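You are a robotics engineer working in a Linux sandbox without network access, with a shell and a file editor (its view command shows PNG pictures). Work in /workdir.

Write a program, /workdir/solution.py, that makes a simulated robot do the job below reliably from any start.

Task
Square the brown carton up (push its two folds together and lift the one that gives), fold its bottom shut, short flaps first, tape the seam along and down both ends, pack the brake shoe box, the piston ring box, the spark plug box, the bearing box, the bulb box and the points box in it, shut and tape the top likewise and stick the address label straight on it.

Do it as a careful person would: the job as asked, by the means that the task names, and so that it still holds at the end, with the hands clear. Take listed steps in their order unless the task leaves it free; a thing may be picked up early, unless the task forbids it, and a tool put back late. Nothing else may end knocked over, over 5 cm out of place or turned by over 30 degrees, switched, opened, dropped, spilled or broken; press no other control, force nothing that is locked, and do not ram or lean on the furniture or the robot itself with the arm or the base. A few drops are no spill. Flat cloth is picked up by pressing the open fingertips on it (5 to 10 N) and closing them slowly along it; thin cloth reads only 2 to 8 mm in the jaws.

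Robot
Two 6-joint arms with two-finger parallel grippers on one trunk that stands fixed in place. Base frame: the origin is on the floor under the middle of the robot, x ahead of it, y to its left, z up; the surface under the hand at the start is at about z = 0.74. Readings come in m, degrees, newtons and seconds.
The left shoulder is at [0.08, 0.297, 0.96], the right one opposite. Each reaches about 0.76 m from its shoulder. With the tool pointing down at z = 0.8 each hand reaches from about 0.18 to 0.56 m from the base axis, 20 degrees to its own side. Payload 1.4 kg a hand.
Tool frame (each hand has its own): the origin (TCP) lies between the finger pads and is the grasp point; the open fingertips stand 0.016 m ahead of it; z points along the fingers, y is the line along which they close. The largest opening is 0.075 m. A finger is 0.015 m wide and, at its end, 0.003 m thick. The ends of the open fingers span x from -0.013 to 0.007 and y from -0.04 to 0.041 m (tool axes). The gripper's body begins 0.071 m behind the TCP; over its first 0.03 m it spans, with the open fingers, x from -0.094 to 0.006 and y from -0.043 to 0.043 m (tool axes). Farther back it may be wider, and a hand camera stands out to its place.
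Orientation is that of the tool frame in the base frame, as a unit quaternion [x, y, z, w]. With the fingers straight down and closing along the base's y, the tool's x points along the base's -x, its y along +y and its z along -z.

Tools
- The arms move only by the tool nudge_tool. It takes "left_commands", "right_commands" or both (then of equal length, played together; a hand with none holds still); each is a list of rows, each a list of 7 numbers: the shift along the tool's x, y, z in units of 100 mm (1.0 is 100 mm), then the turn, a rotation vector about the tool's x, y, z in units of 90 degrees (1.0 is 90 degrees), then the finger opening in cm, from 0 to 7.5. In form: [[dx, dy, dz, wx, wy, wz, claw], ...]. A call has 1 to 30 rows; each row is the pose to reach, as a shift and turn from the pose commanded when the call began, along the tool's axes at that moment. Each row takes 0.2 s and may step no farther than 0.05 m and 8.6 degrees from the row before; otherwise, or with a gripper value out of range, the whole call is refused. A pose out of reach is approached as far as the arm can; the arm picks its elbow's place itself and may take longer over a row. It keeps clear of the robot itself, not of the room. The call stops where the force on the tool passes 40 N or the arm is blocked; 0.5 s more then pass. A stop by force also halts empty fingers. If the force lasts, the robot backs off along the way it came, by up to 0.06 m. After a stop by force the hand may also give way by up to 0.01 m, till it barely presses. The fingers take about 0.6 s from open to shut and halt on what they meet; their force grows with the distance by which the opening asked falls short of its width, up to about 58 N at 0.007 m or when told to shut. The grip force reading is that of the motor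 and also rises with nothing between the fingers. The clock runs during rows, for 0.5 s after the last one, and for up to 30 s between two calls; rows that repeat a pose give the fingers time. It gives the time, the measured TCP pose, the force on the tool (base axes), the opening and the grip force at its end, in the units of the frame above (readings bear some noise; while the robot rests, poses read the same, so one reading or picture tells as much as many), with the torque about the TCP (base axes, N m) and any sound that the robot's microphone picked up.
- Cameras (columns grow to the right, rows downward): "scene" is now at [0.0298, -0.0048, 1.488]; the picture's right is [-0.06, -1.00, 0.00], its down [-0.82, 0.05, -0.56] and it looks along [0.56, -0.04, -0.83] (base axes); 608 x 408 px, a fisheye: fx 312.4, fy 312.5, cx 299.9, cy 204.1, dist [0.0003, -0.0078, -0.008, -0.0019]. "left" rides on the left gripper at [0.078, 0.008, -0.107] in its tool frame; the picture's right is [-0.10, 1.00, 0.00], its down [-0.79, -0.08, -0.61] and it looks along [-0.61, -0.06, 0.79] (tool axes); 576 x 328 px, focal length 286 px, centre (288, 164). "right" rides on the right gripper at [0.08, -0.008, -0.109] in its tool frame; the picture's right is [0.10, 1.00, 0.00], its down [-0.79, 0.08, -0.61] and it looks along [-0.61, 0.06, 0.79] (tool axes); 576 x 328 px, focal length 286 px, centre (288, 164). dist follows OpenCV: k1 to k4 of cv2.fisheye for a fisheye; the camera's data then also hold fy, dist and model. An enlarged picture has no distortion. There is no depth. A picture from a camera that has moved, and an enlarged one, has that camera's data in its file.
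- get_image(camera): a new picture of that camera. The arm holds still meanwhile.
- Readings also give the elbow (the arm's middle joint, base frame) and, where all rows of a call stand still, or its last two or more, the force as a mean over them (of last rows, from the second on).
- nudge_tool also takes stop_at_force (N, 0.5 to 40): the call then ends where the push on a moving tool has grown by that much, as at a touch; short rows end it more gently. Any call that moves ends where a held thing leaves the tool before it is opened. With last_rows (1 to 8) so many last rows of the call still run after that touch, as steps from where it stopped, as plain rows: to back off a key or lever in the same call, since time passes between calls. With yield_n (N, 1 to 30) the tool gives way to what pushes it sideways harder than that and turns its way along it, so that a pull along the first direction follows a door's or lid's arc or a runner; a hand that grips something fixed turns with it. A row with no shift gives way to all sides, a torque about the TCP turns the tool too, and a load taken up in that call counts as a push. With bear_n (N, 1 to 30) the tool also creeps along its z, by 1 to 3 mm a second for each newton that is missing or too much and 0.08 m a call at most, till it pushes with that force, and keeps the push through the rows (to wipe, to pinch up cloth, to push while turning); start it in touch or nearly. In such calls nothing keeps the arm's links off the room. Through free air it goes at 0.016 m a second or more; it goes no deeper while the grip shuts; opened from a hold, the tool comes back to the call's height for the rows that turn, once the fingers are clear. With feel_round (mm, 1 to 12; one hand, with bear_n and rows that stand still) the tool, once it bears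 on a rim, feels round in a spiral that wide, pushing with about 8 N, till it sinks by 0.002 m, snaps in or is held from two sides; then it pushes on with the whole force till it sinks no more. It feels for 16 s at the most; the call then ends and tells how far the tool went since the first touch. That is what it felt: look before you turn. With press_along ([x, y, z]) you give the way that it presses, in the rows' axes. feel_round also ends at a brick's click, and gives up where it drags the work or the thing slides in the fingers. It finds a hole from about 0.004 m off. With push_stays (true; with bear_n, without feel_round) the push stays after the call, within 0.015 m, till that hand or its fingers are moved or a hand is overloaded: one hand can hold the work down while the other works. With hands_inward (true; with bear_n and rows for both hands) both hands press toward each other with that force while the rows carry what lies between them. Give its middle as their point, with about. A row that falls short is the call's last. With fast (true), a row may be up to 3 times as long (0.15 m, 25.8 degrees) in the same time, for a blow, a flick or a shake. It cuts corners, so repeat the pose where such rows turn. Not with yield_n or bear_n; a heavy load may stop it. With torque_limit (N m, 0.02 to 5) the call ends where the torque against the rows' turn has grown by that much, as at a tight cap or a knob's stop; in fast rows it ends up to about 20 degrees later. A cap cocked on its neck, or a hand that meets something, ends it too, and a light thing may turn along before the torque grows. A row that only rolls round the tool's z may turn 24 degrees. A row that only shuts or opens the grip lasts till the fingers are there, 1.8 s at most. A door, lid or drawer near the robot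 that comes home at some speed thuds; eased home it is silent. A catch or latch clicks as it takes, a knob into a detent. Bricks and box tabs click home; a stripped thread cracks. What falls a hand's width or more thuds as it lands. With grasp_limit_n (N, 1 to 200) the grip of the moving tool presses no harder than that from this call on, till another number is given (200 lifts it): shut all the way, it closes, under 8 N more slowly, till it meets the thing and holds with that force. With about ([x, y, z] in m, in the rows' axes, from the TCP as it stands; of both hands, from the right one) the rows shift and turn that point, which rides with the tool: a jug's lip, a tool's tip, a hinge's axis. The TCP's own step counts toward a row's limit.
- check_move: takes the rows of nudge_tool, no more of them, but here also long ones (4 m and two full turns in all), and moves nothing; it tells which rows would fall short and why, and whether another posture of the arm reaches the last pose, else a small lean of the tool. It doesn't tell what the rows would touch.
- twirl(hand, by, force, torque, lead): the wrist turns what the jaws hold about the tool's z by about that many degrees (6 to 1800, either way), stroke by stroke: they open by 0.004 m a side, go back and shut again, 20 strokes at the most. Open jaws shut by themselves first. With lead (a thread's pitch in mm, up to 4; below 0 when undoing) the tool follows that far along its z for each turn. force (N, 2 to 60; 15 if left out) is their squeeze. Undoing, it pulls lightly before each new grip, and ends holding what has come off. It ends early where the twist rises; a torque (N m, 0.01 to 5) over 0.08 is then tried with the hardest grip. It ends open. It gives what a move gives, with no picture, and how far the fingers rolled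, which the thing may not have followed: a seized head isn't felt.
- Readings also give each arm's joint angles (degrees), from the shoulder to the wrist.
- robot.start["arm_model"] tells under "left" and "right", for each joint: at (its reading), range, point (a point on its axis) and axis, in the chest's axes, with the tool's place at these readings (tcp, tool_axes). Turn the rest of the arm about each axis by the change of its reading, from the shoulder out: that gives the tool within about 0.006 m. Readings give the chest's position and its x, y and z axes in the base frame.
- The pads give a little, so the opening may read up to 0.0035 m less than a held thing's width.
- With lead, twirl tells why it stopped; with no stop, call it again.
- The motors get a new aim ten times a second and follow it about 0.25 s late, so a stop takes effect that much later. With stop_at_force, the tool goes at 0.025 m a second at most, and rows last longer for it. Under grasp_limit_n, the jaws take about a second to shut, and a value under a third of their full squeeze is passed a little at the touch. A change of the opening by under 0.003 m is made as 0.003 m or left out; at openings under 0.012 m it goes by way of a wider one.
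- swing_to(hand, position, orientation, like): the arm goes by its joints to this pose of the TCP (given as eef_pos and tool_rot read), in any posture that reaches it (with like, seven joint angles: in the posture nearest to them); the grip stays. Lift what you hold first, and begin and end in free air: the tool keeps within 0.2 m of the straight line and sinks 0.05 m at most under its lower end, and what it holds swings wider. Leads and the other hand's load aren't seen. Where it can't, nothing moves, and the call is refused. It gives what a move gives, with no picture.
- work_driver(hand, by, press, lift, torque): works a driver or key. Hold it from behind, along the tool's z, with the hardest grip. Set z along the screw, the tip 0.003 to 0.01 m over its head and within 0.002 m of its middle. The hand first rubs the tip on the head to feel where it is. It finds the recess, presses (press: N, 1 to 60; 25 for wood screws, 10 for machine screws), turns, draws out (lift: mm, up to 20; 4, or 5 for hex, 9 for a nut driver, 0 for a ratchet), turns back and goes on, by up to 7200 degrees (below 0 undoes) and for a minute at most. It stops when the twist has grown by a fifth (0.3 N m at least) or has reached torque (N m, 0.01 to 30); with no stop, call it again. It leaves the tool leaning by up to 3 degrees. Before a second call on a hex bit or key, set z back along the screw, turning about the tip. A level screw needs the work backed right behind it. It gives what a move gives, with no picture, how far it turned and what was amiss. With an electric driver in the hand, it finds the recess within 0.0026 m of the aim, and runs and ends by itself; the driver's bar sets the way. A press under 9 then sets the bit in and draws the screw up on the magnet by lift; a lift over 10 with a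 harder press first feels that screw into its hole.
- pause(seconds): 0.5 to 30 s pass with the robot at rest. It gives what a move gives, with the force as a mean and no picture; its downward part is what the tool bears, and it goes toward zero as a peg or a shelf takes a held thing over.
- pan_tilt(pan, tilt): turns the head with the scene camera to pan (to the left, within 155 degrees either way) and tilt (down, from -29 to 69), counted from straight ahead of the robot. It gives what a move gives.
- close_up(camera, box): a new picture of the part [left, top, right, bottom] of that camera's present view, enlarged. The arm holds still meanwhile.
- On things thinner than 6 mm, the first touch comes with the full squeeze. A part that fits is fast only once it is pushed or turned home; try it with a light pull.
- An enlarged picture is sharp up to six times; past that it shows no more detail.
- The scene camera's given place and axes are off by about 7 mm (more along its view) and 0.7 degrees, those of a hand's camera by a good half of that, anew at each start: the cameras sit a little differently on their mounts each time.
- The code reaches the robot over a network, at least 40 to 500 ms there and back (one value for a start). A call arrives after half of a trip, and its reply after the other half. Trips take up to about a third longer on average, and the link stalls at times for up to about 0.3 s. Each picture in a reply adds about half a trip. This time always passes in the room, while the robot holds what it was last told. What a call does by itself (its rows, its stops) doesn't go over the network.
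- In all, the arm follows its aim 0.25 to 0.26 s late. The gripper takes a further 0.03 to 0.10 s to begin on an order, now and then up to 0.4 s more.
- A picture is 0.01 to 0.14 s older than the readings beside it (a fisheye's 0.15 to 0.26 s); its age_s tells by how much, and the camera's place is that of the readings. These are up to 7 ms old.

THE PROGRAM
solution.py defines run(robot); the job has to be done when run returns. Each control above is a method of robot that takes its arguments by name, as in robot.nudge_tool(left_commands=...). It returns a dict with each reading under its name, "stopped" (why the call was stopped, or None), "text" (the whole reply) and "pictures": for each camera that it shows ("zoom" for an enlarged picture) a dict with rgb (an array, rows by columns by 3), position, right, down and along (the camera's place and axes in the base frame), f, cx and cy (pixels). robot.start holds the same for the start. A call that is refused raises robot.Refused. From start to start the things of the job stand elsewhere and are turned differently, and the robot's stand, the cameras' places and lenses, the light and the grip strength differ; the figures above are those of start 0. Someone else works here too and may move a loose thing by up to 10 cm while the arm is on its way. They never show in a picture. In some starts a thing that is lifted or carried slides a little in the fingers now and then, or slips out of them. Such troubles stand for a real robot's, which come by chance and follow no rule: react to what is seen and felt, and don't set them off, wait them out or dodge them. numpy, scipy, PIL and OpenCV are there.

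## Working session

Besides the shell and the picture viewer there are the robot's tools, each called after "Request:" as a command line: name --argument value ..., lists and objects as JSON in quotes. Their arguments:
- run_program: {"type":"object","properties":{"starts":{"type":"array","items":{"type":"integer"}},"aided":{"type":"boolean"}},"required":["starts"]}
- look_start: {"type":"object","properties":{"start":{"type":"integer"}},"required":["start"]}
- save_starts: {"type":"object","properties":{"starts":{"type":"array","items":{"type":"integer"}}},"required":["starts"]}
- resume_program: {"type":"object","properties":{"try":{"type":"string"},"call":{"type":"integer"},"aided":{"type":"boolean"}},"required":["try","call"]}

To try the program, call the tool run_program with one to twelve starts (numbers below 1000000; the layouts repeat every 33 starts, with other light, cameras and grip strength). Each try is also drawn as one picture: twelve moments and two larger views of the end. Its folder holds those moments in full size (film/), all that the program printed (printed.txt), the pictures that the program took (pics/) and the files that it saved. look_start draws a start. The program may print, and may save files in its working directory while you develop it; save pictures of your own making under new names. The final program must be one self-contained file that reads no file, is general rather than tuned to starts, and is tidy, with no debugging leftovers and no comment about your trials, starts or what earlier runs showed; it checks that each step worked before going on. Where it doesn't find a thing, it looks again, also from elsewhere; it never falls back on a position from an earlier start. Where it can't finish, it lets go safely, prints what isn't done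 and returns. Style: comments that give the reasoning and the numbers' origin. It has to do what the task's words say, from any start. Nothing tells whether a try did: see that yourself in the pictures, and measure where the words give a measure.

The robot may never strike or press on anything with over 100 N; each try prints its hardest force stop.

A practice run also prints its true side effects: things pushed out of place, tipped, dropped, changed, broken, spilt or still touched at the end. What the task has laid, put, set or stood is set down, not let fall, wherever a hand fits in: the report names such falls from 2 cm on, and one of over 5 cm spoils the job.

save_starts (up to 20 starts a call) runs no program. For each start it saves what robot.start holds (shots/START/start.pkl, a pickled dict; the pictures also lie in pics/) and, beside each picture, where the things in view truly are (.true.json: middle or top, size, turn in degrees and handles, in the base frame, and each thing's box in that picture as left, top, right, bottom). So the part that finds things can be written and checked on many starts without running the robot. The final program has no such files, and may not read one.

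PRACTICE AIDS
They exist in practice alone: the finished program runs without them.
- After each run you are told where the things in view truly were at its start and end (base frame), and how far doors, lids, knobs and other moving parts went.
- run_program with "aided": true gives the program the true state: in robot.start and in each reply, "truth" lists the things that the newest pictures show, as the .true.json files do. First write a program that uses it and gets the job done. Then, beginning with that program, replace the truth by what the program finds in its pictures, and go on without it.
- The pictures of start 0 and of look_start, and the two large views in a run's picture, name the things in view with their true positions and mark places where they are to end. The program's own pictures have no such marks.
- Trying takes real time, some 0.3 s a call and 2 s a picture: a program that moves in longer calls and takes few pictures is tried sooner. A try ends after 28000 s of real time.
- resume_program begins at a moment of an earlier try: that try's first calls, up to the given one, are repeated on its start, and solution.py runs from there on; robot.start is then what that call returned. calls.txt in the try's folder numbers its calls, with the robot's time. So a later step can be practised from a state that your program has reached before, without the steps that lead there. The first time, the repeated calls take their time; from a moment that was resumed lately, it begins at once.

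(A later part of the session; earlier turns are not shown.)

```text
start 193: the program ran to its end; ended at 1638 s after 936 calls; force stops 0; side effects: points box was let fall 2 cm into its place; picture: runs/146_start193/film.png
truly, at the start (base frame, m): brown carton middle [0.388, -0.069, 0.742], turned -58.0 degrees; brake shoe box middle [0.411, 0.155, 0.758], turned 147.0 degrees; brown carton inside top [0.35, -0.092, 0.818], turned -58.0 degrees; piston ring box middle [0.543, 0.128, 0.749], turned -164.0 degrees; spark plug box middle [0.494, 0.344, 0.753], turned -150.0 degrees; bearing box middle [0.643, -0.146, 0.751], turned 111.0 degrees; bulb box middle [0.374, 0.317, 0.759], turned -48.0 degrees; points box middle [0.302, 0.179, 0.752], turned 54.0 degrees; address label middle [0.563, -0.545, 0.815], turned -77.0 degrees; brown carton left wall middle [0.369, -0.039, 0.748], turned to 2.0 degrees (shut 90.0, open 0.0); brown carton left top flap middle [0.442, 0.006, 0.748], turned to 0.0 degrees (shut 90.0, open 0.0); brown carton left bottom flap middle [0.297, -0.084, 0.748], turned to 0.0 degrees (shut 90.0, open 0.0); brown carton front bottom flap middle [0.312, -0.116, 0.742], turned to 0.0 degrees (shut 90.0, open 0.0); brown carton front top flap middle [0.463, -0.022, 0.742], turned to 0.0 degrees (shut 90.0, open 0.0); brown carton back bottom flap middle [0.391, -0.243, 0.751], turned to 0.0 degrees (shut 90.0, open 0.0); brown carton back wall middle [0.467, -0.196, 0.751], turned to 178.0 degrees (shut 90.0, open 0.0)
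truly, at the end (base frame, m): piston ring box middle [0.425, 0.033, 0.814], turned 168.0 degrees; address label middle [0.467, 0.021, 0.845], turned -11.0 degrees; red tape gun middle [0.489, -0.393, 0.769], turned 4.0 degrees; brown carton right top flap middle [0.433, -0.043, 0.839], turned to 90.0 degrees (shut 90.0, open 0.0); plate rest middle [0.468, 0.54, 0.746], turned -90.0 degrees; steel plate middle [0.393, 0.54, 0.753], turned -80.0 degrees; steel plate middle [0.543, 0.54, 0.753], turned -60.0 degrees; brown carton front top flap middle [0.484, 0.022, 0.843], turned to 90.3 degrees (shut 90.0, open 0.0); label feeder middle [0.588, -0.539, 0.777], turned -77.0 degrees
truly, parts that move: brown carton left wall turns from 90 (shut) to 0 (open) degrees: 2 at the start, 2 to 135 on the way, 90.2 at the end; brown carton left top flap turns from 90 (shut) to 0 (open) degrees: 0 at the start, 0 to 152.5 on the way, 90.6 at the end; brown carton left bottom flap turns from 90 (shut) to 0 (open) degrees: 0 at the start, 0 to 154.5 on the way, 89.7 at the end; brown carton front bottom flap turns from 90 (shut) to 0 (open) degrees: 0 at the start, -1.6 to 90.4 on the way, 90 at the end; brown carton front top flap turns from 90 (shut) to 0 (open) degrees: 0 at the start, -0.9 to 90.4 on the way, 90.3 at the end; brown carton back bottom flap turns from 90 (shut) to 0 (open) degrees: 0 at the start, -1.7 to 90.4 on the way, 90 at the end; brown carton back wall turns from 90 (shut) to 0 (open) degrees: 178 at the start, 45 to 178 on the way, 89.8 at the end; brown carton back top flap turns from 90 (shut) to 0 (open) degrees: 0 at the start, 0 to 90.4 on the way, 90.2 at the end
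a long flap has not given way; trying again
Done.
calls 936 t 1637.6 real 1915

start 194: the program ran to its end; ended at 1631 s after 1008 calls; force stops 0; side effects: none; picture: runs/146_start194/film.png
truly, at the start (base frame, m): brown carton middle [0.407, -0.025, 0.742], turned -91.0 degrees; brake shoe box middle [0.46, 0.313, 0.758], turned -173.0 degrees; brown carton inside top [0.362, -0.025, 0.818], turned -91.0 degrees; piston ring box middle [0.302, 0.195, 0.749], turned 46.0 degrees; spark plug box middle [0.564, 0.112, 0.753], turned 167.0 degrees; bearing box middle [0.406, 0.21, 0.751], turned -102.0 degrees; bulb box middle [0.275, 0.33, 0.759], turned 54.0 degrees; points box middle [0.611, 0.213, 0.752], turned -56.0 degrees; address label middle [0.603, -0.498, 0.815], turned -74.0 degrees; brown carton front bottom flap middle [0.318, -0.024, 0.742], turned to 0.0 degrees (shut 90.0, open 0.0); brown carton left bottom flap middle [0.322, 0.011, 0.748], turned to 0.0 degrees (shut 90.0, open 0.0); brown carton back bottom flap middle [0.317, -0.174, 0.751], turned to 0.0 degrees (shut 90.0, open 0.0); brown carton left wall middle [0.407, 0.01, 0.748], turned to 2.0 degrees (shut 90.0, open 0.0); brown carton back wall middle [0.406, -0.175, 0.751], turned to 178.0 degrees (shut 90.0, open 0.0); brown carton left top flap middle [0.492, 0.009, 0.748], turned to 0.0 degrees (shut 90.0, open 0.0); brown carton front top flap middle [0.496, -0.026, 0.742], turned to 0.0 degrees (shut 90.0, open 0.0)
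truly, at the end (base frame, m): brown carton middle [0.471, 0.101, 0.792], turned -29.0 degrees; brake shoe box middle [0.459, 0.013, 0.764], turned -119.0 degrees; piston ring box middle [0.424, 0.007, 0.814], turned 61.0 degrees; address label middle [0.603, -0.498, 0.815], turned -74.0 degrees; brown carton back top flap middle [0.418, -0.01, 0.866], turned to 53.2 degrees (shut 90.0, open 0.0); brown carton right top flap middle [0.501, -0.004, 0.84], turned to 88.8 degrees (shut 90.0, open 0.0); brown carton front top flap middle [0.458, 0.078, 0.87], turned to 44.2 degrees (shut 90.0, open 0.0); steel plate middle [0.493, 0.59, 0.753], turned -60.0 degrees; label feeder middle [0.628, -0.49, 0.777], turned -74.0 degrees; plate rest middle [0.418, 0.59, 0.746], turned -90.0 degrees; brown carton back wall middle [0.403, -0.036, 0.792], turned to 92.5 degrees (shut 90.0, open 0.0); steel plate middle [0.343, 0.59, 0.753], turned -80.0 degrees
truly, parts that move: brown carton front bottom flap turns from 90 (shut) to 0 (open) degrees: 0 at the start, -0.5 to 90.3 on the way, 90 at the end; brown carton left bottom flap turns from 90 (shut) to 0 (open) degrees: 0 at the start, 0 to 153.1 on the way, 89.7 at the end; brown carton back bottom flap turns from 90 (shut) to 0 (open) degrees: 0 at the start, -0.9 to 90.4 on the way, 90 at the end; brown carton left wall turns from 90 (shut) to 0 (open) degrees: 2 at the start, 2 to 135 on the way, 87.5 at the end; brown carton back wall turns from 90 (shut) to 0 (open) degrees: 178 at the start, 45 to 178 on the way, 92.5 at the end; brown carton left top flap turns from 90 (shut) to 0 (open) degrees: 0 at the start, 0 to 152.4 on the way, 90.5 at the end; brown carton front top flap turns from 90 (shut) to 0 (open) degrees: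 0 at the start, -0.8 to 90.3 on the way, 44.2 at the end; brown carton back top flap turns from 90 (shut) to 0 (open) degrees: 0 at the start, 0 to 90.3 on the way, 53.2 at the end
the spark plug box is not in the hand; trying again
the tape has not been laid in one piece; trying again
the tape has not been laid in one piece; trying again
a pose was out of reach; trying again
a pose was out of reach; trying again
Stopped: a pose was out of reach. Not done: taping the top, sticking on the label, putting the tape gun back
calls 1008 t 1631.2 real 1908

start 195: the program ran to its end; ended at 1556 s after 947 calls; force stops 0; side effects: none; picture: runs/146_start195/film.png
truly, at the start (base frame, m): brown carton middle [0.392, -0.035, 0.742], turned -102.0 degrees; brake shoe box middle [0.355, 0.322, 0.758], turned 155.0 degrees; brown carton inside top [0.348, -0.026, 0.818], turned -102.0 degrees; piston ring box middle [0.642, 0.04, 0.749], turned -132.0 degrees; spark plug box middle [0.532, 0.39, 0.753], turned 157.0 degrees; bearing box middle [0.526, 0.29, 0.751], turned -106.0 degrees; bulb box middle [0.49, 0.152, 0.759], turned -166.0 degrees; points box middle [0.34, 0.217, 0.752], turned 173.0 degrees; address label middle [0.53, -0.482, 0.815], turned -90.0 degrees; brown carton back bottom flap middle [0.275, -0.164, 0.751], turned to 0.0 degrees (shut 90.0, open 0.0); brown carton front bottom flap middle [0.305, -0.017, 0.742], turned to 0.0 degrees (shut 90.0, open 0.0); brown carton left bottom flap middle [0.316, 0.016, 0.748], turned to 0.0 degrees (shut 90.0, open 0.0); brown carton back wall middle [0.362, -0.182, 0.751], turned to 178.0 degrees (shut 90.0, open 0.0); brown carton left wall middle [0.399, -0.001, 0.748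], turned to 2.0 degrees (shut 90.0, open 0.0); brown carton back top flap middle [0.449, -0.2, 0.751], turned to 0.0 degrees (shut 90.0, open 0.0); brown carton front top flap middle [0.479, -0.053, 0.742], turned to 0.0 degrees (shut 90.0, open 0.0)
truly, at the end (base frame, m): brown carton middle [0.386, 0.087, 0.792], turned 39.0 degrees; piston ring box middle [0.464, 0.001, 0.814], turned -49.0 degrees; address label middle [0.443, 0.005, 0.846], turned -52.0 degrees; red tape gun middle [0.494, -0.327, 0.769], turned 5.0 degrees; label feeder middle [0.556, -0.482, 0.777], turned -90.0 degrees; steel plate middle [0.543, 0.59, 0.753], turned -60.0 degrees; plate rest middle [0.468, 0.59, 0.746], turned -90.0 degrees; steel plate middle [0.393, 0.59, 0.753], turned -80.0 degrees; brown carton back top flap middle [0.464, 0.001, 0.843], turned to 90.2 degrees (shut 90.0, open 0.0); brown carton left top flap middle [0.379, -0.017, 0.839], turned to 90.2 degrees (shut 90.0, open 0.0); brown carton back wall middle [0.488, -0.029, 0.792], turned to 92.2 degrees (shut 90.0, open 0.0)
truly, parts that move: brown carton back bottom flap turns from 90 (shut) to 0 (open) degrees: 0 at the start, -1.7 to 90.4 on the way, 90 at the end; brown carton front bottom flap turns from 90 (shut) to 0 (open) degrees: 0 at the start, -1.7 to 90.3 on the way, 90 at the end; brown carton left bottom flap turns from 90 (shut) to 0 (open) degrees: 0 at the start, 0 to 152.6 on the way, 89.7 at the end; brown carton back wall turns from 90 (shut) to 0 (open) degrees: 178 at the start, 45 to 178 on the way, 92.2 at the end; brown carton left wall turns from 90 (shut) to 0 (open) degrees: 2 at the start, 2 to 135 on the way, 87.8 at the end; brown carton back top flap turns from 90 (shut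) to 0 (open) degrees: 0 at the start, -1.1 to 90.3 on the way, 90.2 at the end; brown carton front top flap turns from 90 (shut) to 0 (open) degrees: 0 at the start, -0.7 to 90.3 on the way, 90.2 at the end; brown carton left top flap turns from 90 (shut) to 0 (open) degrees: 0 at the start, 0 to 152.4 on the way, 90.2 at the end
Done.
calls 947 t 1556.2 real 1825

start 198: the program ran to its end; ended at 1586 s after 939 calls; force stops 0; side effects: none; picture: runs/146_start198/film.png
truly, at the start (base frame, m): brown carton middle [0.344, 0.078, 0.742], turned -83.0 degrees; brake shoe box middle [0.569, 0.407, 0.758], turned 79.0 degrees; brown carton inside top [0.299, 0.073, 0.818], turned -83.0 degrees; piston ring box middle [0.601, 0.225, 0.749], turned -52.0 degrees; spark plug box middle [0.479, 0.257, 0.753], turned 71.0 degrees; bearing box middle [0.683, 0.359, 0.751], turned 177.0 degrees; bulb box middle [0.35, 0.361, 0.759], turned -169.0 degrees; points box middle [0.346, 0.254, 0.752], turned 110.0 degrees; address label middle [0.535, -0.438, 0.815], turned -97.0 degrees; brown carton back bottom flap middle [0.273, -0.081, 0.751], turned to 0.0 degrees (shut 90.0, open 0.0); brown carton back wall middle [0.361, -0.071, 0.751], turned to 178.0 degrees (shut 90.0, open 0.0); brown carton front bottom flap middle [0.255, 0.068, 0.742], turned to 0.0 degrees (shut 90.0, open 0.0); brown carton left wall middle [0.339, 0.113, 0.748], turned to 2.0 degrees (shut 90.0, open 0.0); brown carton left bottom flap middle [0.255, 0.103, 0.748], turned to 0.0 degrees (shut 90.0, open 0.0); brown carton left top flap middle [0.424, 0.123, 0.748], turned to 0.0 degrees (shut 90.0, open 0.0); brown carton back top flap middle [0.449, -0.061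, 0.751], turned to 0.0 degrees (shut 90.0, open 0.0)
truly, at the end (base frame, m): brown carton middle [0.379, 0.089, 0.792], turned 38.0 degrees; piston ring box middle [0.445, 0.013, 0.814], turned 128.0 degrees; address label middle [0.443, 0.008, 0.845], turned -55.0 degrees; red tape gun middle [0.427, -0.282, 0.769], turned 3.0 degrees; label feeder middle [0.561, -0.441, 0.777], turned -97.0 degrees; brown carton back top flap middle [0.455, 0.002, 0.843], turned to 90.2 degrees (shut 90.0, open 0.0); brown carton left top flap middle [0.37, -0.013, 0.839], turned to 90.4 degrees (shut 90.0, open 0.0); brown carton back wall middle [0.479, -0.028, 0.792], turned to 92.6 degrees (shut 90.0, open 0.0)
truly, parts that move: brown carton back bottom flap turns from 90 (shut) to 0 (open) degrees: 0 at the start, -4.4 to 90.4 on the way, 90 at the end; brown carton back wall turns from 90 (shut) to 0 (open) degrees: 178 at the start, 45 to 178 on the way, 92.6 at the end; brown carton front bottom flap turns from 90 (shut) to 0 (open) degrees: 0 at the start, -1.8 to 90.3 on the way, 90 at the end; brown carton left wall turns from 90 (shut) to 0 (open) degrees: 2 at the start, 2 to 135 on the way, 87.4 at the end; brown carton left bottom flap turns from 90 (shut) to 0 (open) degrees: 0 at the start, 0 to 152.6 on the way, 89.7 at the end; brown carton left top flap turns from 90 (shut) to 0 (open) degrees: 0 at the start, 0 to 152.4 on the way, 90.4 at the end; brown carton back top flap turns from 90 (shut) to 0 (open) degrees: 0 at the start, -0.8 to 90.3 on the way, 90.2 at the end; brown carton front top flap turns from 90 (shut) to 0 (open) degrees: 0 at the start, -0.1 to 90.4 on the way, 90.2 at the end
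Done.
calls 939 t 1586.2 real 1834

start 199: the program ran to its end; ended at 1715 s after 927 calls; force stops 0; side effects: none; picture: runs/146_start199/film.png
truly, at the start (base frame, m): brown carton middle [0.464, -0.031, 0.742], turned -92.0 degrees; brake shoe box middle [0.685, 0.282, 0.758], turned 123.0 degrees; brown carton inside top [0.419, -0.029, 0.818], turned -92.0 degrees; piston ring box middle [0.565, 0.124, 0.749], turned -173.0 degrees; spark plug box middle [0.354, 0.273, 0.753], turned -62.0 degrees; bearing box middle [0.577, 0.386, 0.751], turned -117.0 degrees; bulb box middle [0.522, 0.275, 0.759], turned 149.0 degrees; points box middle [0.453, 0.138, 0.752], turned -100.0 degrees; brown carton back bottom flap middle [0.37, -0.177, 0.751], turned to 0.0 degrees (shut 90.0, open 0.0); brown carton front bottom flap middle [0.375, -0.028, 0.742], turned to 0.0 degrees (shut 90.0, open 0.0); brown carton left bottom flap middle [0.38, 0.007, 0.748], turned to 0.0 degrees (shut 90.0, open 0.0); brown carton back wall middle [0.459, -0.18, 0.751], turned to 178.0 degrees (shut 90.0, open 0.0); brown carton left wall middle [0.465, 0.004, 0.748], turned to 2.0 degrees (shut 90.0, open 0.0); brown carton back top flap middle [0.547, -0.183, 0.751], turned to 0.0 degrees (shut 90.0, open 0.0); brown carton front top flap middle [0.552, -0.034, 0.742], turned to 0.0 degrees (shut 90.0, open 0.0); brown carton left top flap middle [0.55, 0.002, 0.748], turned to 0.0 degrees (shut 90.0, open 0.0)
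truly, at the end (base frame, m): brown carton middle [0.387, 0.091, 0.792], turned 33.0 degrees; piston ring box middle [0.448, 0.004, 0.814], turned -55.0 degrees; address label middle [0.437, 0.013, 0.845], turned -56.0 degrees; red tape gun middle [0.485, -0.376, 0.769], turned 8.0 degrees; steel plate middle [0.443, 0.54, 0.753], turned -80.0 degrees; plate rest middle [0.518, 0.54, 0.746], turned -90.0 degrees; brown carton back top flap middle [0.455, -0.003, 0.843], turned to 90.2 degrees (shut 90.0, open 0.0); steel plate middle [0.593, 0.54, 0.753], turned -60.0 degrees; brown carton left top flap middle [0.369, -0.011, 0.839], turned to 90.8 degrees (shut 90.0, open 0.0); brown carton back wall middle [0.476, -0.035, 0.792], turned to 92.6 degrees (shut 90.0, open 0.0)
truly, parts that move: brown carton back bottom flap turns from 90 (shut) to 0 (open) degrees: 0 at the start, -1.7 to 90.3 on the way, 90 at the end; brown carton front bottom flap turns from 90 (shut) to 0 (open) degrees: 0 at the start, 0 to 90.4 on the way, 90 at the end; brown carton left bottom flap turns from 90 (shut) to 0 (open) degrees: 0 at the start, 0 to 152.2 on the way, 89.7 at the end; brown carton back wall turns from 90 (shut) to 0 (open) degrees: 178 at the start, 45 to 178 on the way, 92.6 at the end; brown carton left wall turns from 90 (shut) to 0 (open) degrees: 2 at the start, 2 to 135 on the way, 87.4 at the end; brown carton back top flap turns from 90 (shut) to 0 (open) degrees: 0 at the start, 0 to 90.4 on the way, 90.2 at the end; brown carton front top flap turns from 90 (shut) to 0 (open) degrees: 0 at the start, -0.5 to 90.3 on the way, 90.2 at the end; brown carton left top flap turns from 90 (shut) to 0 (open) degrees: 0 at the start, 0 to 152.4 on the way, 90.8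 at the end
Done.
calls 927 t 1714.3 real 1899
```

```bash
cd /workdir; grep -a "=====\|PRINT\|heard\|held gun\|out of reach" runs/146_start194/log.txt | cut -c1-220 | tail -60
```

```text
  0    0.0 ===== 0 looking over the table real 0
 75   93.7 ===== 1 making room real 122
210  268.2 ===== 2 squaring the carton real 332
242  342.9 ===== 3 standing it on its top real 408
262  381.7 ===== 4 folding the short bottom flaps real 448
287  417.6 ===== 5 folding the long bottom flaps real 482
329  502.4 ===== 6 taping the bottom real 560
369  589.6 held gun False [0. 0. 0.] 
372  591.0 held gun True [ 8. 29. -0.] 
393  621.5    !  heard: rip
396  624.5    !  heard: rip
404  633.7    !  heard: rip
406  636.4    !  heard: rip
407  637.8    !  heard: rip
408  639.2    !  heard: rip
409  640.6    !  heard: rip
414  654.2    !  heard: rip
415  656.4    !  heard: rip
416  658.5    !  heard: rip
417  660.7    !  heard: rip
423  668.0    !  heard: rip
424  669.8    !  heard: rip
433  680.2    !  heard: rip
435  682.3    !  heard: rip
440  688.1    !  heard: snap
455  717.2 ===== 7 laying the carton down real 831
490  791.7 ===== 8 standing it upright real 900
506  821.6 ===== 9 packing the boxes real 935
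605  957.5 PRINT the spark plug box is not in the hand; trying again
684 1074.0 ===== 10 folding the short top flaps real 1211
715 1126.8 ===== 11 folding the long top flaps real 1272
757 1215.4 ===== 12 taping the top real 1362
784 1270.2 held gun False [0. 0. 0.] 
787 1271.7 held gun False [0. 0. 0.] 
790 1273.5 held gun True [ 23. -22.   2.] 
839 1340.6 PRINT the tape has not been laid in one piece; trying again
855 1370.8 ===== 12 taping the top real 1587
868 1390.9 held gun False [0. 0. 0.] 
871 1392.4 held gun False [0. 0. 0.] 
874 1394.2 held gun True [ 24. -25.   2.] 
923 1461.5 PRINT the tape has not been laid in one piece; trying again
943 1496.2 ===== 12 taping the top real 1797
961 1541.2    !  right hand out of reach, approached as far as the arm can: row 1 (row 1: the arm would meet the robot's body; short by 0.006 m and 0.0 degrees)
961 1541.2 PRINT a pose was out of reach; trying again
969 1552.9 ===== 12 taping the top real 1845
981 1580.8    !  right hand out of reach, approached as far as the arm can: row 1 (row 1: the arm would meet the robot's body; short by 0.007 m and 0.0 degrees)
981 1580.8 PRINT a pose was out of reach; trying again
989 1592.5 ===== 12 taping the top real 1877
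1000 1619.5    !  right hand out of reach, approached as far as the arm can: row 1 (row 1: the arm would meet the robot's body; short by 0.006 m and 0.0 degrees)
1000 1619.5 PRINT Stopped: a pose was out of reach. Not done: taping the top, sticking on the label, putting the tape gun back
```

```bash
cd /workdir; cat src/i_tape.py
```

```text
# ------------------------------------------------------------------------------------------- tape

GUN_TILTS, TAPING_TILT = np.arange(0, 41, 5), 15  # of the fingers on the handle


def gun_grasps(gun, reverse, tilts):
    """Fingertip points and tool axes on the handle, from above.

    The gun lies pointing away from the robot, and can only be taken with the hand's body towards
    the roller. To tape, the wrist needs the reverse grasp; so the gun is parked crosswise, where
    both are in reach, and taken anew. With the body over the roll, the hand has to keep back.
    """
    axes = rot(Y, -np.asarray(tilts, float)) @ DOWN @ rot(Z, 180 * reverse)
    along = [-0.046 if reverse else np.interp(tilt, (0, 25), (-0.066, -0.048)) for tilt in tilts]
    return gun.origin + grid(along, [-0.016], [-0.021]).T @ gun.axes.T, gun.axes @ axes


def gun_ease(bench, gun, reverse, things):
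    tilts = [TAPING_TILT] if reverse else GUN_TILTS
    return bench.ease_from_above(bench.right, *gun_grasps(gun, reverse, tilts), things, 0.06)


def taping_spot(bench):
    """At the seam's near end the wrist passes the robot's trunk; at x = 0.405 it would meet it."""
    return np.maximum(bench.spot, 0.435 * X)


def parking_room(bench, gun, things):
    """How far a lying gun keeps from the things, the turning carton and the table's edge."""
    spheres, spots = gun.points(), vec(bench.spot, taping_spot(bench))
    return min(min(thing.gap(spheres).min() for thing in things),
               (cdist(spots[:, :2], spheres[:, :2]) - spheres[:, 3]).min() - 0.14,
               gun.centre[0] - bench.eyes.edge - 0.04)


def parking_place(bench):
    """A place for the gun, out of the carton's way, where both grasps are in reach."""
    things = bench.things(bench.items[GUN], bench.carton)
    here, options = gun_ease(bench, bench.items[GUN], False, things), []
    for x, y, yaw in grid(np.arange(bench.eyes.edge + 0.02, bench.eyes.edge + 0.22, 0.015),
                          np.arange(-0.4, -0.12, 0.015), range(-110, -39, 5)).T:
        gun = Gun(vec(x, y, Gun.HEIGHT), rot(Z, yaw))
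        if (room := parking_room(bench, gun, things)) > 0:
            ease = min(np.minimum(here, gun_ease(bench, gun, False, things)).max(),
                       gun_ease(bench, gun, True, things)[0])
            merit = min(ease, 1.3) + min(room / 0.03, 1.3) + min(ease, room / 0.02, 1)
            options.append((merit, gun))
    if not options:
        raise Trouble("there is no room to park the tape gun")
    return max(options, key=lambda option: option[0])[1]


def take_gun(bench, reverse, tilt):
    arm, gun = bench.right, bench.items[GUN]
    (tip,), (axes,) = gun_grasps(gun, reverse, [tilt])
    bench.descend(arm, GUN, Goal(tip, axes, 0.06))
    gripped = (gun.at(Gun.GRIP) - arm.tip) @ axes * (1, 0, 1)  # the jaws centre the handle
    held = Gun(gripped - axes.T @ gun.axes @ Gun.GRIP, axes.T @ gun.axes)
    bench.lift(arm, Load(GUN, held, gun, Gun.HANDLE, Gun.WEIGHT, held.at(Gun.ROLLER)), FULL_GRIP)


def move_gun(bench, place):
    """Carry the gun to a place, with the hand's body over the roll."""
    gun = bench.items[GUN]
    ease = np.minimum(*(gun_ease(bench, at, False, bench.things(gun)) for at in (gun, place)))
    if ease.max() < -1.5:
        raise Trouble("the hand can't get at the tape gun")
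    take_gun(bench, False, GUN_TILTS[np.argmax(np.minimum(ease, 1) - 0.005 * abs(GUN_TILTS - 20))])
    bench.gun_home = bench.gun_home or gun
    bench.put_down(bench.right, place)
    bench.rest()
    if shifted(place, bench.see(GUN), 0.025, 12, 360):
        raise Trouble("the tape gun is not where it was put")


class Seam:
    """Taping one seam, from its far end (on the right) to its near one. Places are those of the
    roller's axle: along the seam from its middle, and above the hinges.

    The tape takes only under more than 3 N, and parts where it is not pressed on for 4 cm. Along
    the seam the arm gives by 17 mm a newton, so a roller that was pressed round a corner would
    shoot ahead. It is therefore pressed on up to each corner, lifted round it and pressed on again.
    """

    RADIUS = Gun.ROLLER_RADIUS

    def __init__(self, bench):
        self.rig, self.arm, self.carton = bench.rig, bench.right, bench.carton
        self.along = self.above = None  # as last read
        self.start = self.top = None  # as read with the roller on the far wall, and on the top
        self.laid = None  # where the tape was last heard to take on the top
        self.on_wall, self.on_top = 5.5, 8  # N; downwards, more is lost to friction in the joints

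    def goal(self, along, above, lean=0):
        """The gun stands on its roller, with the handle leaning forwards."""
        axes = self.carton.axes @ rot(X, -lean) @ np.column_stack([-Z, -Y, -X])
        return self.arm.holding(Gun(self.carton.at(0, along, above) - axes @ Gun.ROLLER, axes))

    def roll(self, along, above, lean=0, forward=0, down=0, step=0.006, hold=0):
        arm, (across, ahead, _) = self.arm, self.carton.axes.T
        free = [across] + [ahead] * (not forward) + [Z] * (not down)
        arm.trim = sum(direction * (direction @ arm.trim) for direction in free)
        goal = replace(self.goal(along, above, lean), push=forward * ahead - down * Z)
        self.rig.move({arm: goal}, step=step, turn=3, hold=hold)
        _, self.along, self.above = (arm.contact() - self.carton.at(0, 0, 0)) @ self.carton.axes
        if not down or self.above > above - 0.01:  # or else it has dropped over the edge
            arm.correct(free, gain=0.5)

    def hover(self, along, above, lean=0):
        for _ in range(4):
            self.roll(along, above, lean, step=0.012, hold=1)
            if max(abs(self.along - along), abs(self.above - above)) < 0.004:
                break

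    def listen(self, may_snap=False):
        """Tape that sticks is heard to rip off the roll, and to snap if it parts."""
        heard, self.rig.heard = self.rig.heard, []
        if "rip" not in heard or "snap" in heard and not may_snap:
            self.break_off()

    def break_off(self):
        """Give this strip up, and cut it while the left hand still holds the carton."""
        arm = self.arm
        away = self.carton.axes @ ((-0.06, -0.025, 0.11) if self.along < 0 else (-0.02, 0, 0.13))
        arm.trim = np.zeros(3)
        self.rig.move({arm: [Goal(arm.tip + by, arm.aim.axes) for by in (0, away)]}, step=0.012)
        raise Trouble("the tape has not been laid in one piece")

    def feel(self):
        """The roller's place is in doubt by over 1 cm. So it runs up the far wall, too lightly
        for the tape to take, until the wall gives out."""
        self.roll(-LONG - 0.045, -0.03, step=0.015, hold=1)
        self.start = -LONG - self.RADIUS
        for _ in range(2):
            self.roll(self.start, -0.028, forward=1.6, step=0.0025, hold=2)
            self.start = self.along
        for above in np.arange(-0.018, 0.045, 0.004):
            self.roll(self.start, above, forward=1.6)
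            if self.above < -0.008:
                self.start = self.along
            elif (over := min(self.along - self.start, self.RADIUS)) > 0.004:
                corner = self.above - np.sqrt(over * (2 * self.RADIUS - over))
                self.top = corner + 0.003 + self.RADIUS  # the long flaps lie on the wall's edge
                return
        raise Trouble("the roller does not find the carton's edge")

    def press_harder(self):
        self.on_wall, self.on_top = min(self.on_wall + 1.5, 8.5), min(self.on_top + 2, 14)

    def up_far_wall(self):
        """Each end is 0.045 long: just short of the end that comes up from the other seam. The
        tape is heard every 2 cm; where it falls silent, the roller goes back and presses harder."""
        level = self.top - self.RADIUS
        for _ in range(3):
            self.roll(self.start - 0.01, self.above)
            self.hover(self.start - 0.008, level - 0.042)
            self.roll(self.start, level - 0.042, forward=self.on_wall, hold=2)
            self.rig.heard = []
            for depth in (0.034, 0.026, 0.019, 0.013, 0.011):
                if self.above < level - 0.015:
                    self.roll(self.start, level - depth, forward=self.on_wall)
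            if "rip" in self.rig.heard:
                break
            self.press_harder()
        self.listen(may_snap=True)

    def along_top(self, along, lean, lighter=0.0):
        count = self.rig.heard.count("rip")
        for _ in range(3):
            self.roll(along, self.top, lean, down=self.on_top - lighter)
            if self.above > self.top - 0.004:
                self.top = self.above
            if self.rig.heard.count("rip") > count:
                self.laid = self.along
            if self.along < self.laid + 0.029 or self.above < self.top - 0.008:
                return
            self.press_harder()
            self.roll(self.laid, self.top, lean, down=self.on_top)
        self.break_off()

    def to_middle(self):
        self.roll(self.start - 0.003, self.above)
        self.hover(self.start - 0.003, self.top + 0.01)
        self.hover(self.start + 0.022, self.top + 0.008)
        self.roll(self.start + 0.023, self.top, down=self.on_top, hold=1)
        self.laid, self.top = self.along, self.above
        for along in np.linspace(self.start + 0.04, 0, 5):
            self.along_top(along, np.interp(along, (-0.1, 0), (0, 5)))
        self.listen()

    def over_near_edge(self):
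        """The handle leans ever farther forwards, so that the roller can reach down the near wall;
        at 54 degrees the side plate would lift it off the top. For the edge it feels its way."""
        last = self.start + 2 * LONG - 0.015
        for along in np.linspace(0.015, last, 5):
            self.along_top(along, 5 + 38 * along / last)
        for along in np.arange(last + 0.005, last + 0.07, 0.005):
            if self.above > self.top - 0.01:
                self.along_top(along, 43, lighter=2.5)
        self.listen()

    def down_near_wall(self):
        level = self.top - self.RADIUS
        self.hover(self.along + 0.003, level - 0.014, 46)
        self.roll(self.along, level - 0.014, 48, forward=-self.on_wall, hold=1)
        end = self.along
        self.roll(end, level - 0.03, 54, forward=-self.on_wall, step=0.004)
        if "snap" in self.rig.heard:
            self.break_off()
        for depth in (0.039, 0.044, 0.046):
            if self.above > level - 0.042:
                self.roll(end, level - depth, 54, forward=-self.on_wall, step=0.004)
        for away in np.arange(0.004, 0.13, 0.02):  # drawn away by 0.1, the tape is cut
            self.roll(end + away, level - 0.048 + 0.3 * away, 54 - 300 * away)
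        if not {"rip", "snap"} <= set(self.rig.heard):
            self.break_off()


def lay_tape(bench):
    """Run the tape up the far end wall, along the seam and down the near one, and cut it."""
    rig, left, right = bench.rig, bench.left, bench.right
    carton = bench.see_carton()
    seam = Seam(bench)

    def straddle(along, above, jaws, force=0):
        return Goal(carton.at(0, along, 0.003 + above), carton.axes @ tilted(-90, 42, 0), jaws,
                    -force * Z)

    def steady(out, above, force=0):
        return Goal(carton.at(0.052 + out, 0.03, 0.003 + above), tilted(-85, 49, -118), 0,
                    -force * Z)

    bench.go({right: seam.goal(-LONG - 0.05, 0.035)})
    bench.check_hold(right)
    gripped = right.load
    held = bench.eyes.seek("the tape gun", bench.eyes.held_gun, right, gripped.thing)
    right.load = replace(gripped, thing=held, contact=held.at(Gun.ROLLER))
    swivel = norm(turn_between(gripped.thing.axes, held.axes))
    if swivel > 18:  # at the seam's near end, the hand would come up against the left arm
        raise Trouble("the tape gun has swivelled in the fingers")
    # The open left hand straddles the seam and presses both long flaps shut.
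    bench.approach({left: straddle(0.06, 0.08, WIDE)})
    rig.move({left: [straddle(0.06, 0.05, WIDE), straddle(0.06, 0, WIDE, 10)]}, step=0.008, hold=2)
    rig.move({left: straddle(0.06, 0, 0.035, 14)}, hold=5)
    bench.carton = replace(carton, flaps=np.full(4, 90.0))
    seam.feel()
    seam.up_far_wall()
    seam.to_middle()
    # The tape now holds the flaps; the left hand moves aside and holds the carton instead.
    rig.move({left: [straddle(0.06, 0, 0.035), straddle(0.11, 0.04, 0.035)]}, step=0.012)
    rig.move({left: straddle(0.11, 0.04, 0).moved(0.08 * carton.axes[:, 0])})
    bench.go({left: steady(0.02, 0.04)})
    rig.move({left: [steady(0, 0), steady(0, 0, 17)]}, step=0.008)
    seam.over_near_edge()
    seam.down_near_wall()
    bench.carton.taped = True
    rig.move({left: [steady(0, 0.005), steady(0.06, 0.05)]}, step=0.012)
    seam.roll(LONG + 0.1, 0.06, 10, step=0.02)
    if swivel < 7:  # so much may be the wrist's error
        right.load = gripped
    bench.rest(left)


def tape(bench):
    gun = bench.see(GUN)
    spot = taping_spot(bench)  # the farther off, the more the far end is turned into reach
    slide(bench, replace(bench.carton, centre=spot, yaw=np.interp(spot[0], (0.41, 0.45), (63, 59))))
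    if (not bench.gun_home or parking_room(bench, gun, bench.fixtures) < 0
            or gun_ease(bench, gun, True, bench.things(gun))[0] < 0.3):
        move_gun(bench, parking_place(bench))
    if not bench.carton.taped:  # or else the gun was lost only on its way back
        take_gun(bench, True, TAPING_TILT)
        lay_tape(bench)
        bench.put_down(bench.right, bench.right.load.source)
        bench.rest()
    if not bench.eyes.seam_taped(bench.see_carton(replace(bench.carton, taped=False))):
        raise Trouble("the tape does not cover the seam")
    bench.carton = replace(bench.carton, flaps=np.full(4, 90.0), taped=True)


def return_gun(bench):
    if shifted(bench.gun_home, bench.see(GUN), 0.025, 12, 360):
        move_gun(bench, bench.gun_home)
```

```bash
cd /workdir; dev/m 146_start194 790 860 | cut -c1-200
```

```text
790 held gun True [23. -22. 2.] 
794 l [.372 .069 .926] e[0 0 0] 
795 carton Carton [.425 .037 59. 1.688 53.75 90. 55. 90.] 
796 l [.367 .071 .848] e[-6 2 2] F10 
797 l [.362 .066 .845] e[-10 -3 -1] F14 o35.5 
798 r [.574 -.048 .822] e[18 -4 9] r3 o21.8 
799 r [.571 -.048 .818] e[43 -21 3] r7 F2 o21.8 
800 r [.571 -.052 .814] e[2 0 -1] F2 o21.8 
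801 r [.57 -.054 .821] e[-1 -1 -4] F2 o21.8 
802 r [.57 -.053 .827] e[-1 0 -2] F2 o21.8 
803 r [.57 -.052 .83] e[0 0 -3] F2 o21.8 
804 r [.57 -.052 .835] e[0 0 -2] F2 o21.8 
805 r [.57 -.052 .839] e[0 0 -2] F2 o21.8 
806 r [.569 -.052 .844] e[-1 0 -1] F2 o21.8 
807 r [.566 -.052 .848] e[-4 0 -1] F2 o21.8 
808 r [.562 -.051 .852] e[-8 1 -1] F2 o21.8 
809 r [.579 -.056 .862] e[1 2 9] o21.8 
810 r [.582 -.056 .813] e[6 1 11] o21.8 
811 r [.58 -.056 .806] e[3 0 3] o21.8 
812 r [.567 -.049 .795] e[-3 3 -7] F6 o21.8 
813 r [.566 -.05 .796] e[-4 2 -14] F6 o21.8 
814 r [.566 -.05 .808] e[-4 2 -10] F6 o21.8 
815 r [.566 -.051 .821] e[-4 1 -4] F6 o21.8 
816 r [.565 -.051 .828] e[-4 1 -3] F6 o21.8 
817 r [.565 -.05 .832] e[-5 2 -1] F6 o21.8 
818 r [.581 -.057 .846] e[3 0 14] o21.8 
819 r [.58 -.058 .818] e[4 -1 16] o21.8 
820 r [.578 -.057 .811] e[2 -1 9] o21.8 
821 r [.579 -.057 .807] e[2 -1 5] o21.8 
822 r [.579 -.056 .805] e[2 0 3] o21.8 
823 r [.564 -.049 .798] e[-6 3 -4] F7 o21.8 
824 r [.564 -.049 .799] e[-6 3 -11] F7 o21.8 
825 r [.563 -.049 .807] e[-7 3 -11] F7 o21.8 
826 r [.563 -.051 .817] e[-7 1 -8] F7 o21.8 
827 r [.563 -.05 .827] e[-7 2 -4] F7 o21.8 
828 r [.563 -.05 .831] e[-7 2 -3] F7 o21.8 
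829 r [.579 -.055 .843] e[1 2 13] o21.8 
830 r [.584 -.054 .819] e[8 2 17] o21.8 
831 r [.578 -.056 .807] e[1 1 5] o21.8 
832 r [.577 -.056 .804] e[1 0 2] o21.8 
833 r [.563 -.046 .798] e[-7 6 -4] F8 o21.8 
834 r [.561 -.049 0.8] e[-9 3 -10] F8 o21.9 
835 r [.56 -.049 .81] e[-10 3 -8] F8 o21.9 
836 r [.56 -.049 .819] e[-10 3 -7] F8 o21.9 
837 r [.56 -.048 .828] e[-10 4 -4] F8 o21.9 
838 r [.56 -.048 .833] e[-10 4 0] F8 o21.9 
839 r [.56 -.112 .939] e[7 1 -4] o21.8 
839 PRINT the tape has not been laid in one piece; trying again
840 l [.365 .064 .851] e[3 -3 6] o35.4 r [.565 -.112 .941] e[5 0 2] o21.8 
841 l [.355 .073 .88] e[4 -1 1] o35.4 
842 r [.566 -.112 .968] e[6 0 9] o21.8 
843 r [.568 -.112 .988] e[8 1 9] o21.8 
844 r [.567 -.112 1.009] e[7 0 10] o21.8 
846 carton Carton [.424 .038 58.5 -.188 90. 90. 52.5 90.] 
848 r [.188 -.473 .795] e[-2 0 1] o21.8 
849 r [.188 -.474 .794] e[-2 -1 0] o21.8 
850 r [.189 -.474 .794] e[-1 -1 0] o21.8 
851 r [.191 -.473 .772] e[0 0 1] o21.8 
852 r [.193 -.471 .765] e[2 2 -2] o21.8 
853 r [.193 -.471 .764] e[3 2 -3] o50.9 
854 r [.258 -0.3 .821] e[2 1 -5] o50.9 
855 ===== 12 taping the top real 1587
856 gun (array([.245, -.382, .769]), -111)
857 carton Carton [.425 .038 58.25 .188 90. 90. 56.25 90.] 
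857 > take_gun True
859 gun (array([.245, -.381, .769]), -111)
860 r [.262 -.295 .795] e[1 1 2] o59.8 
```

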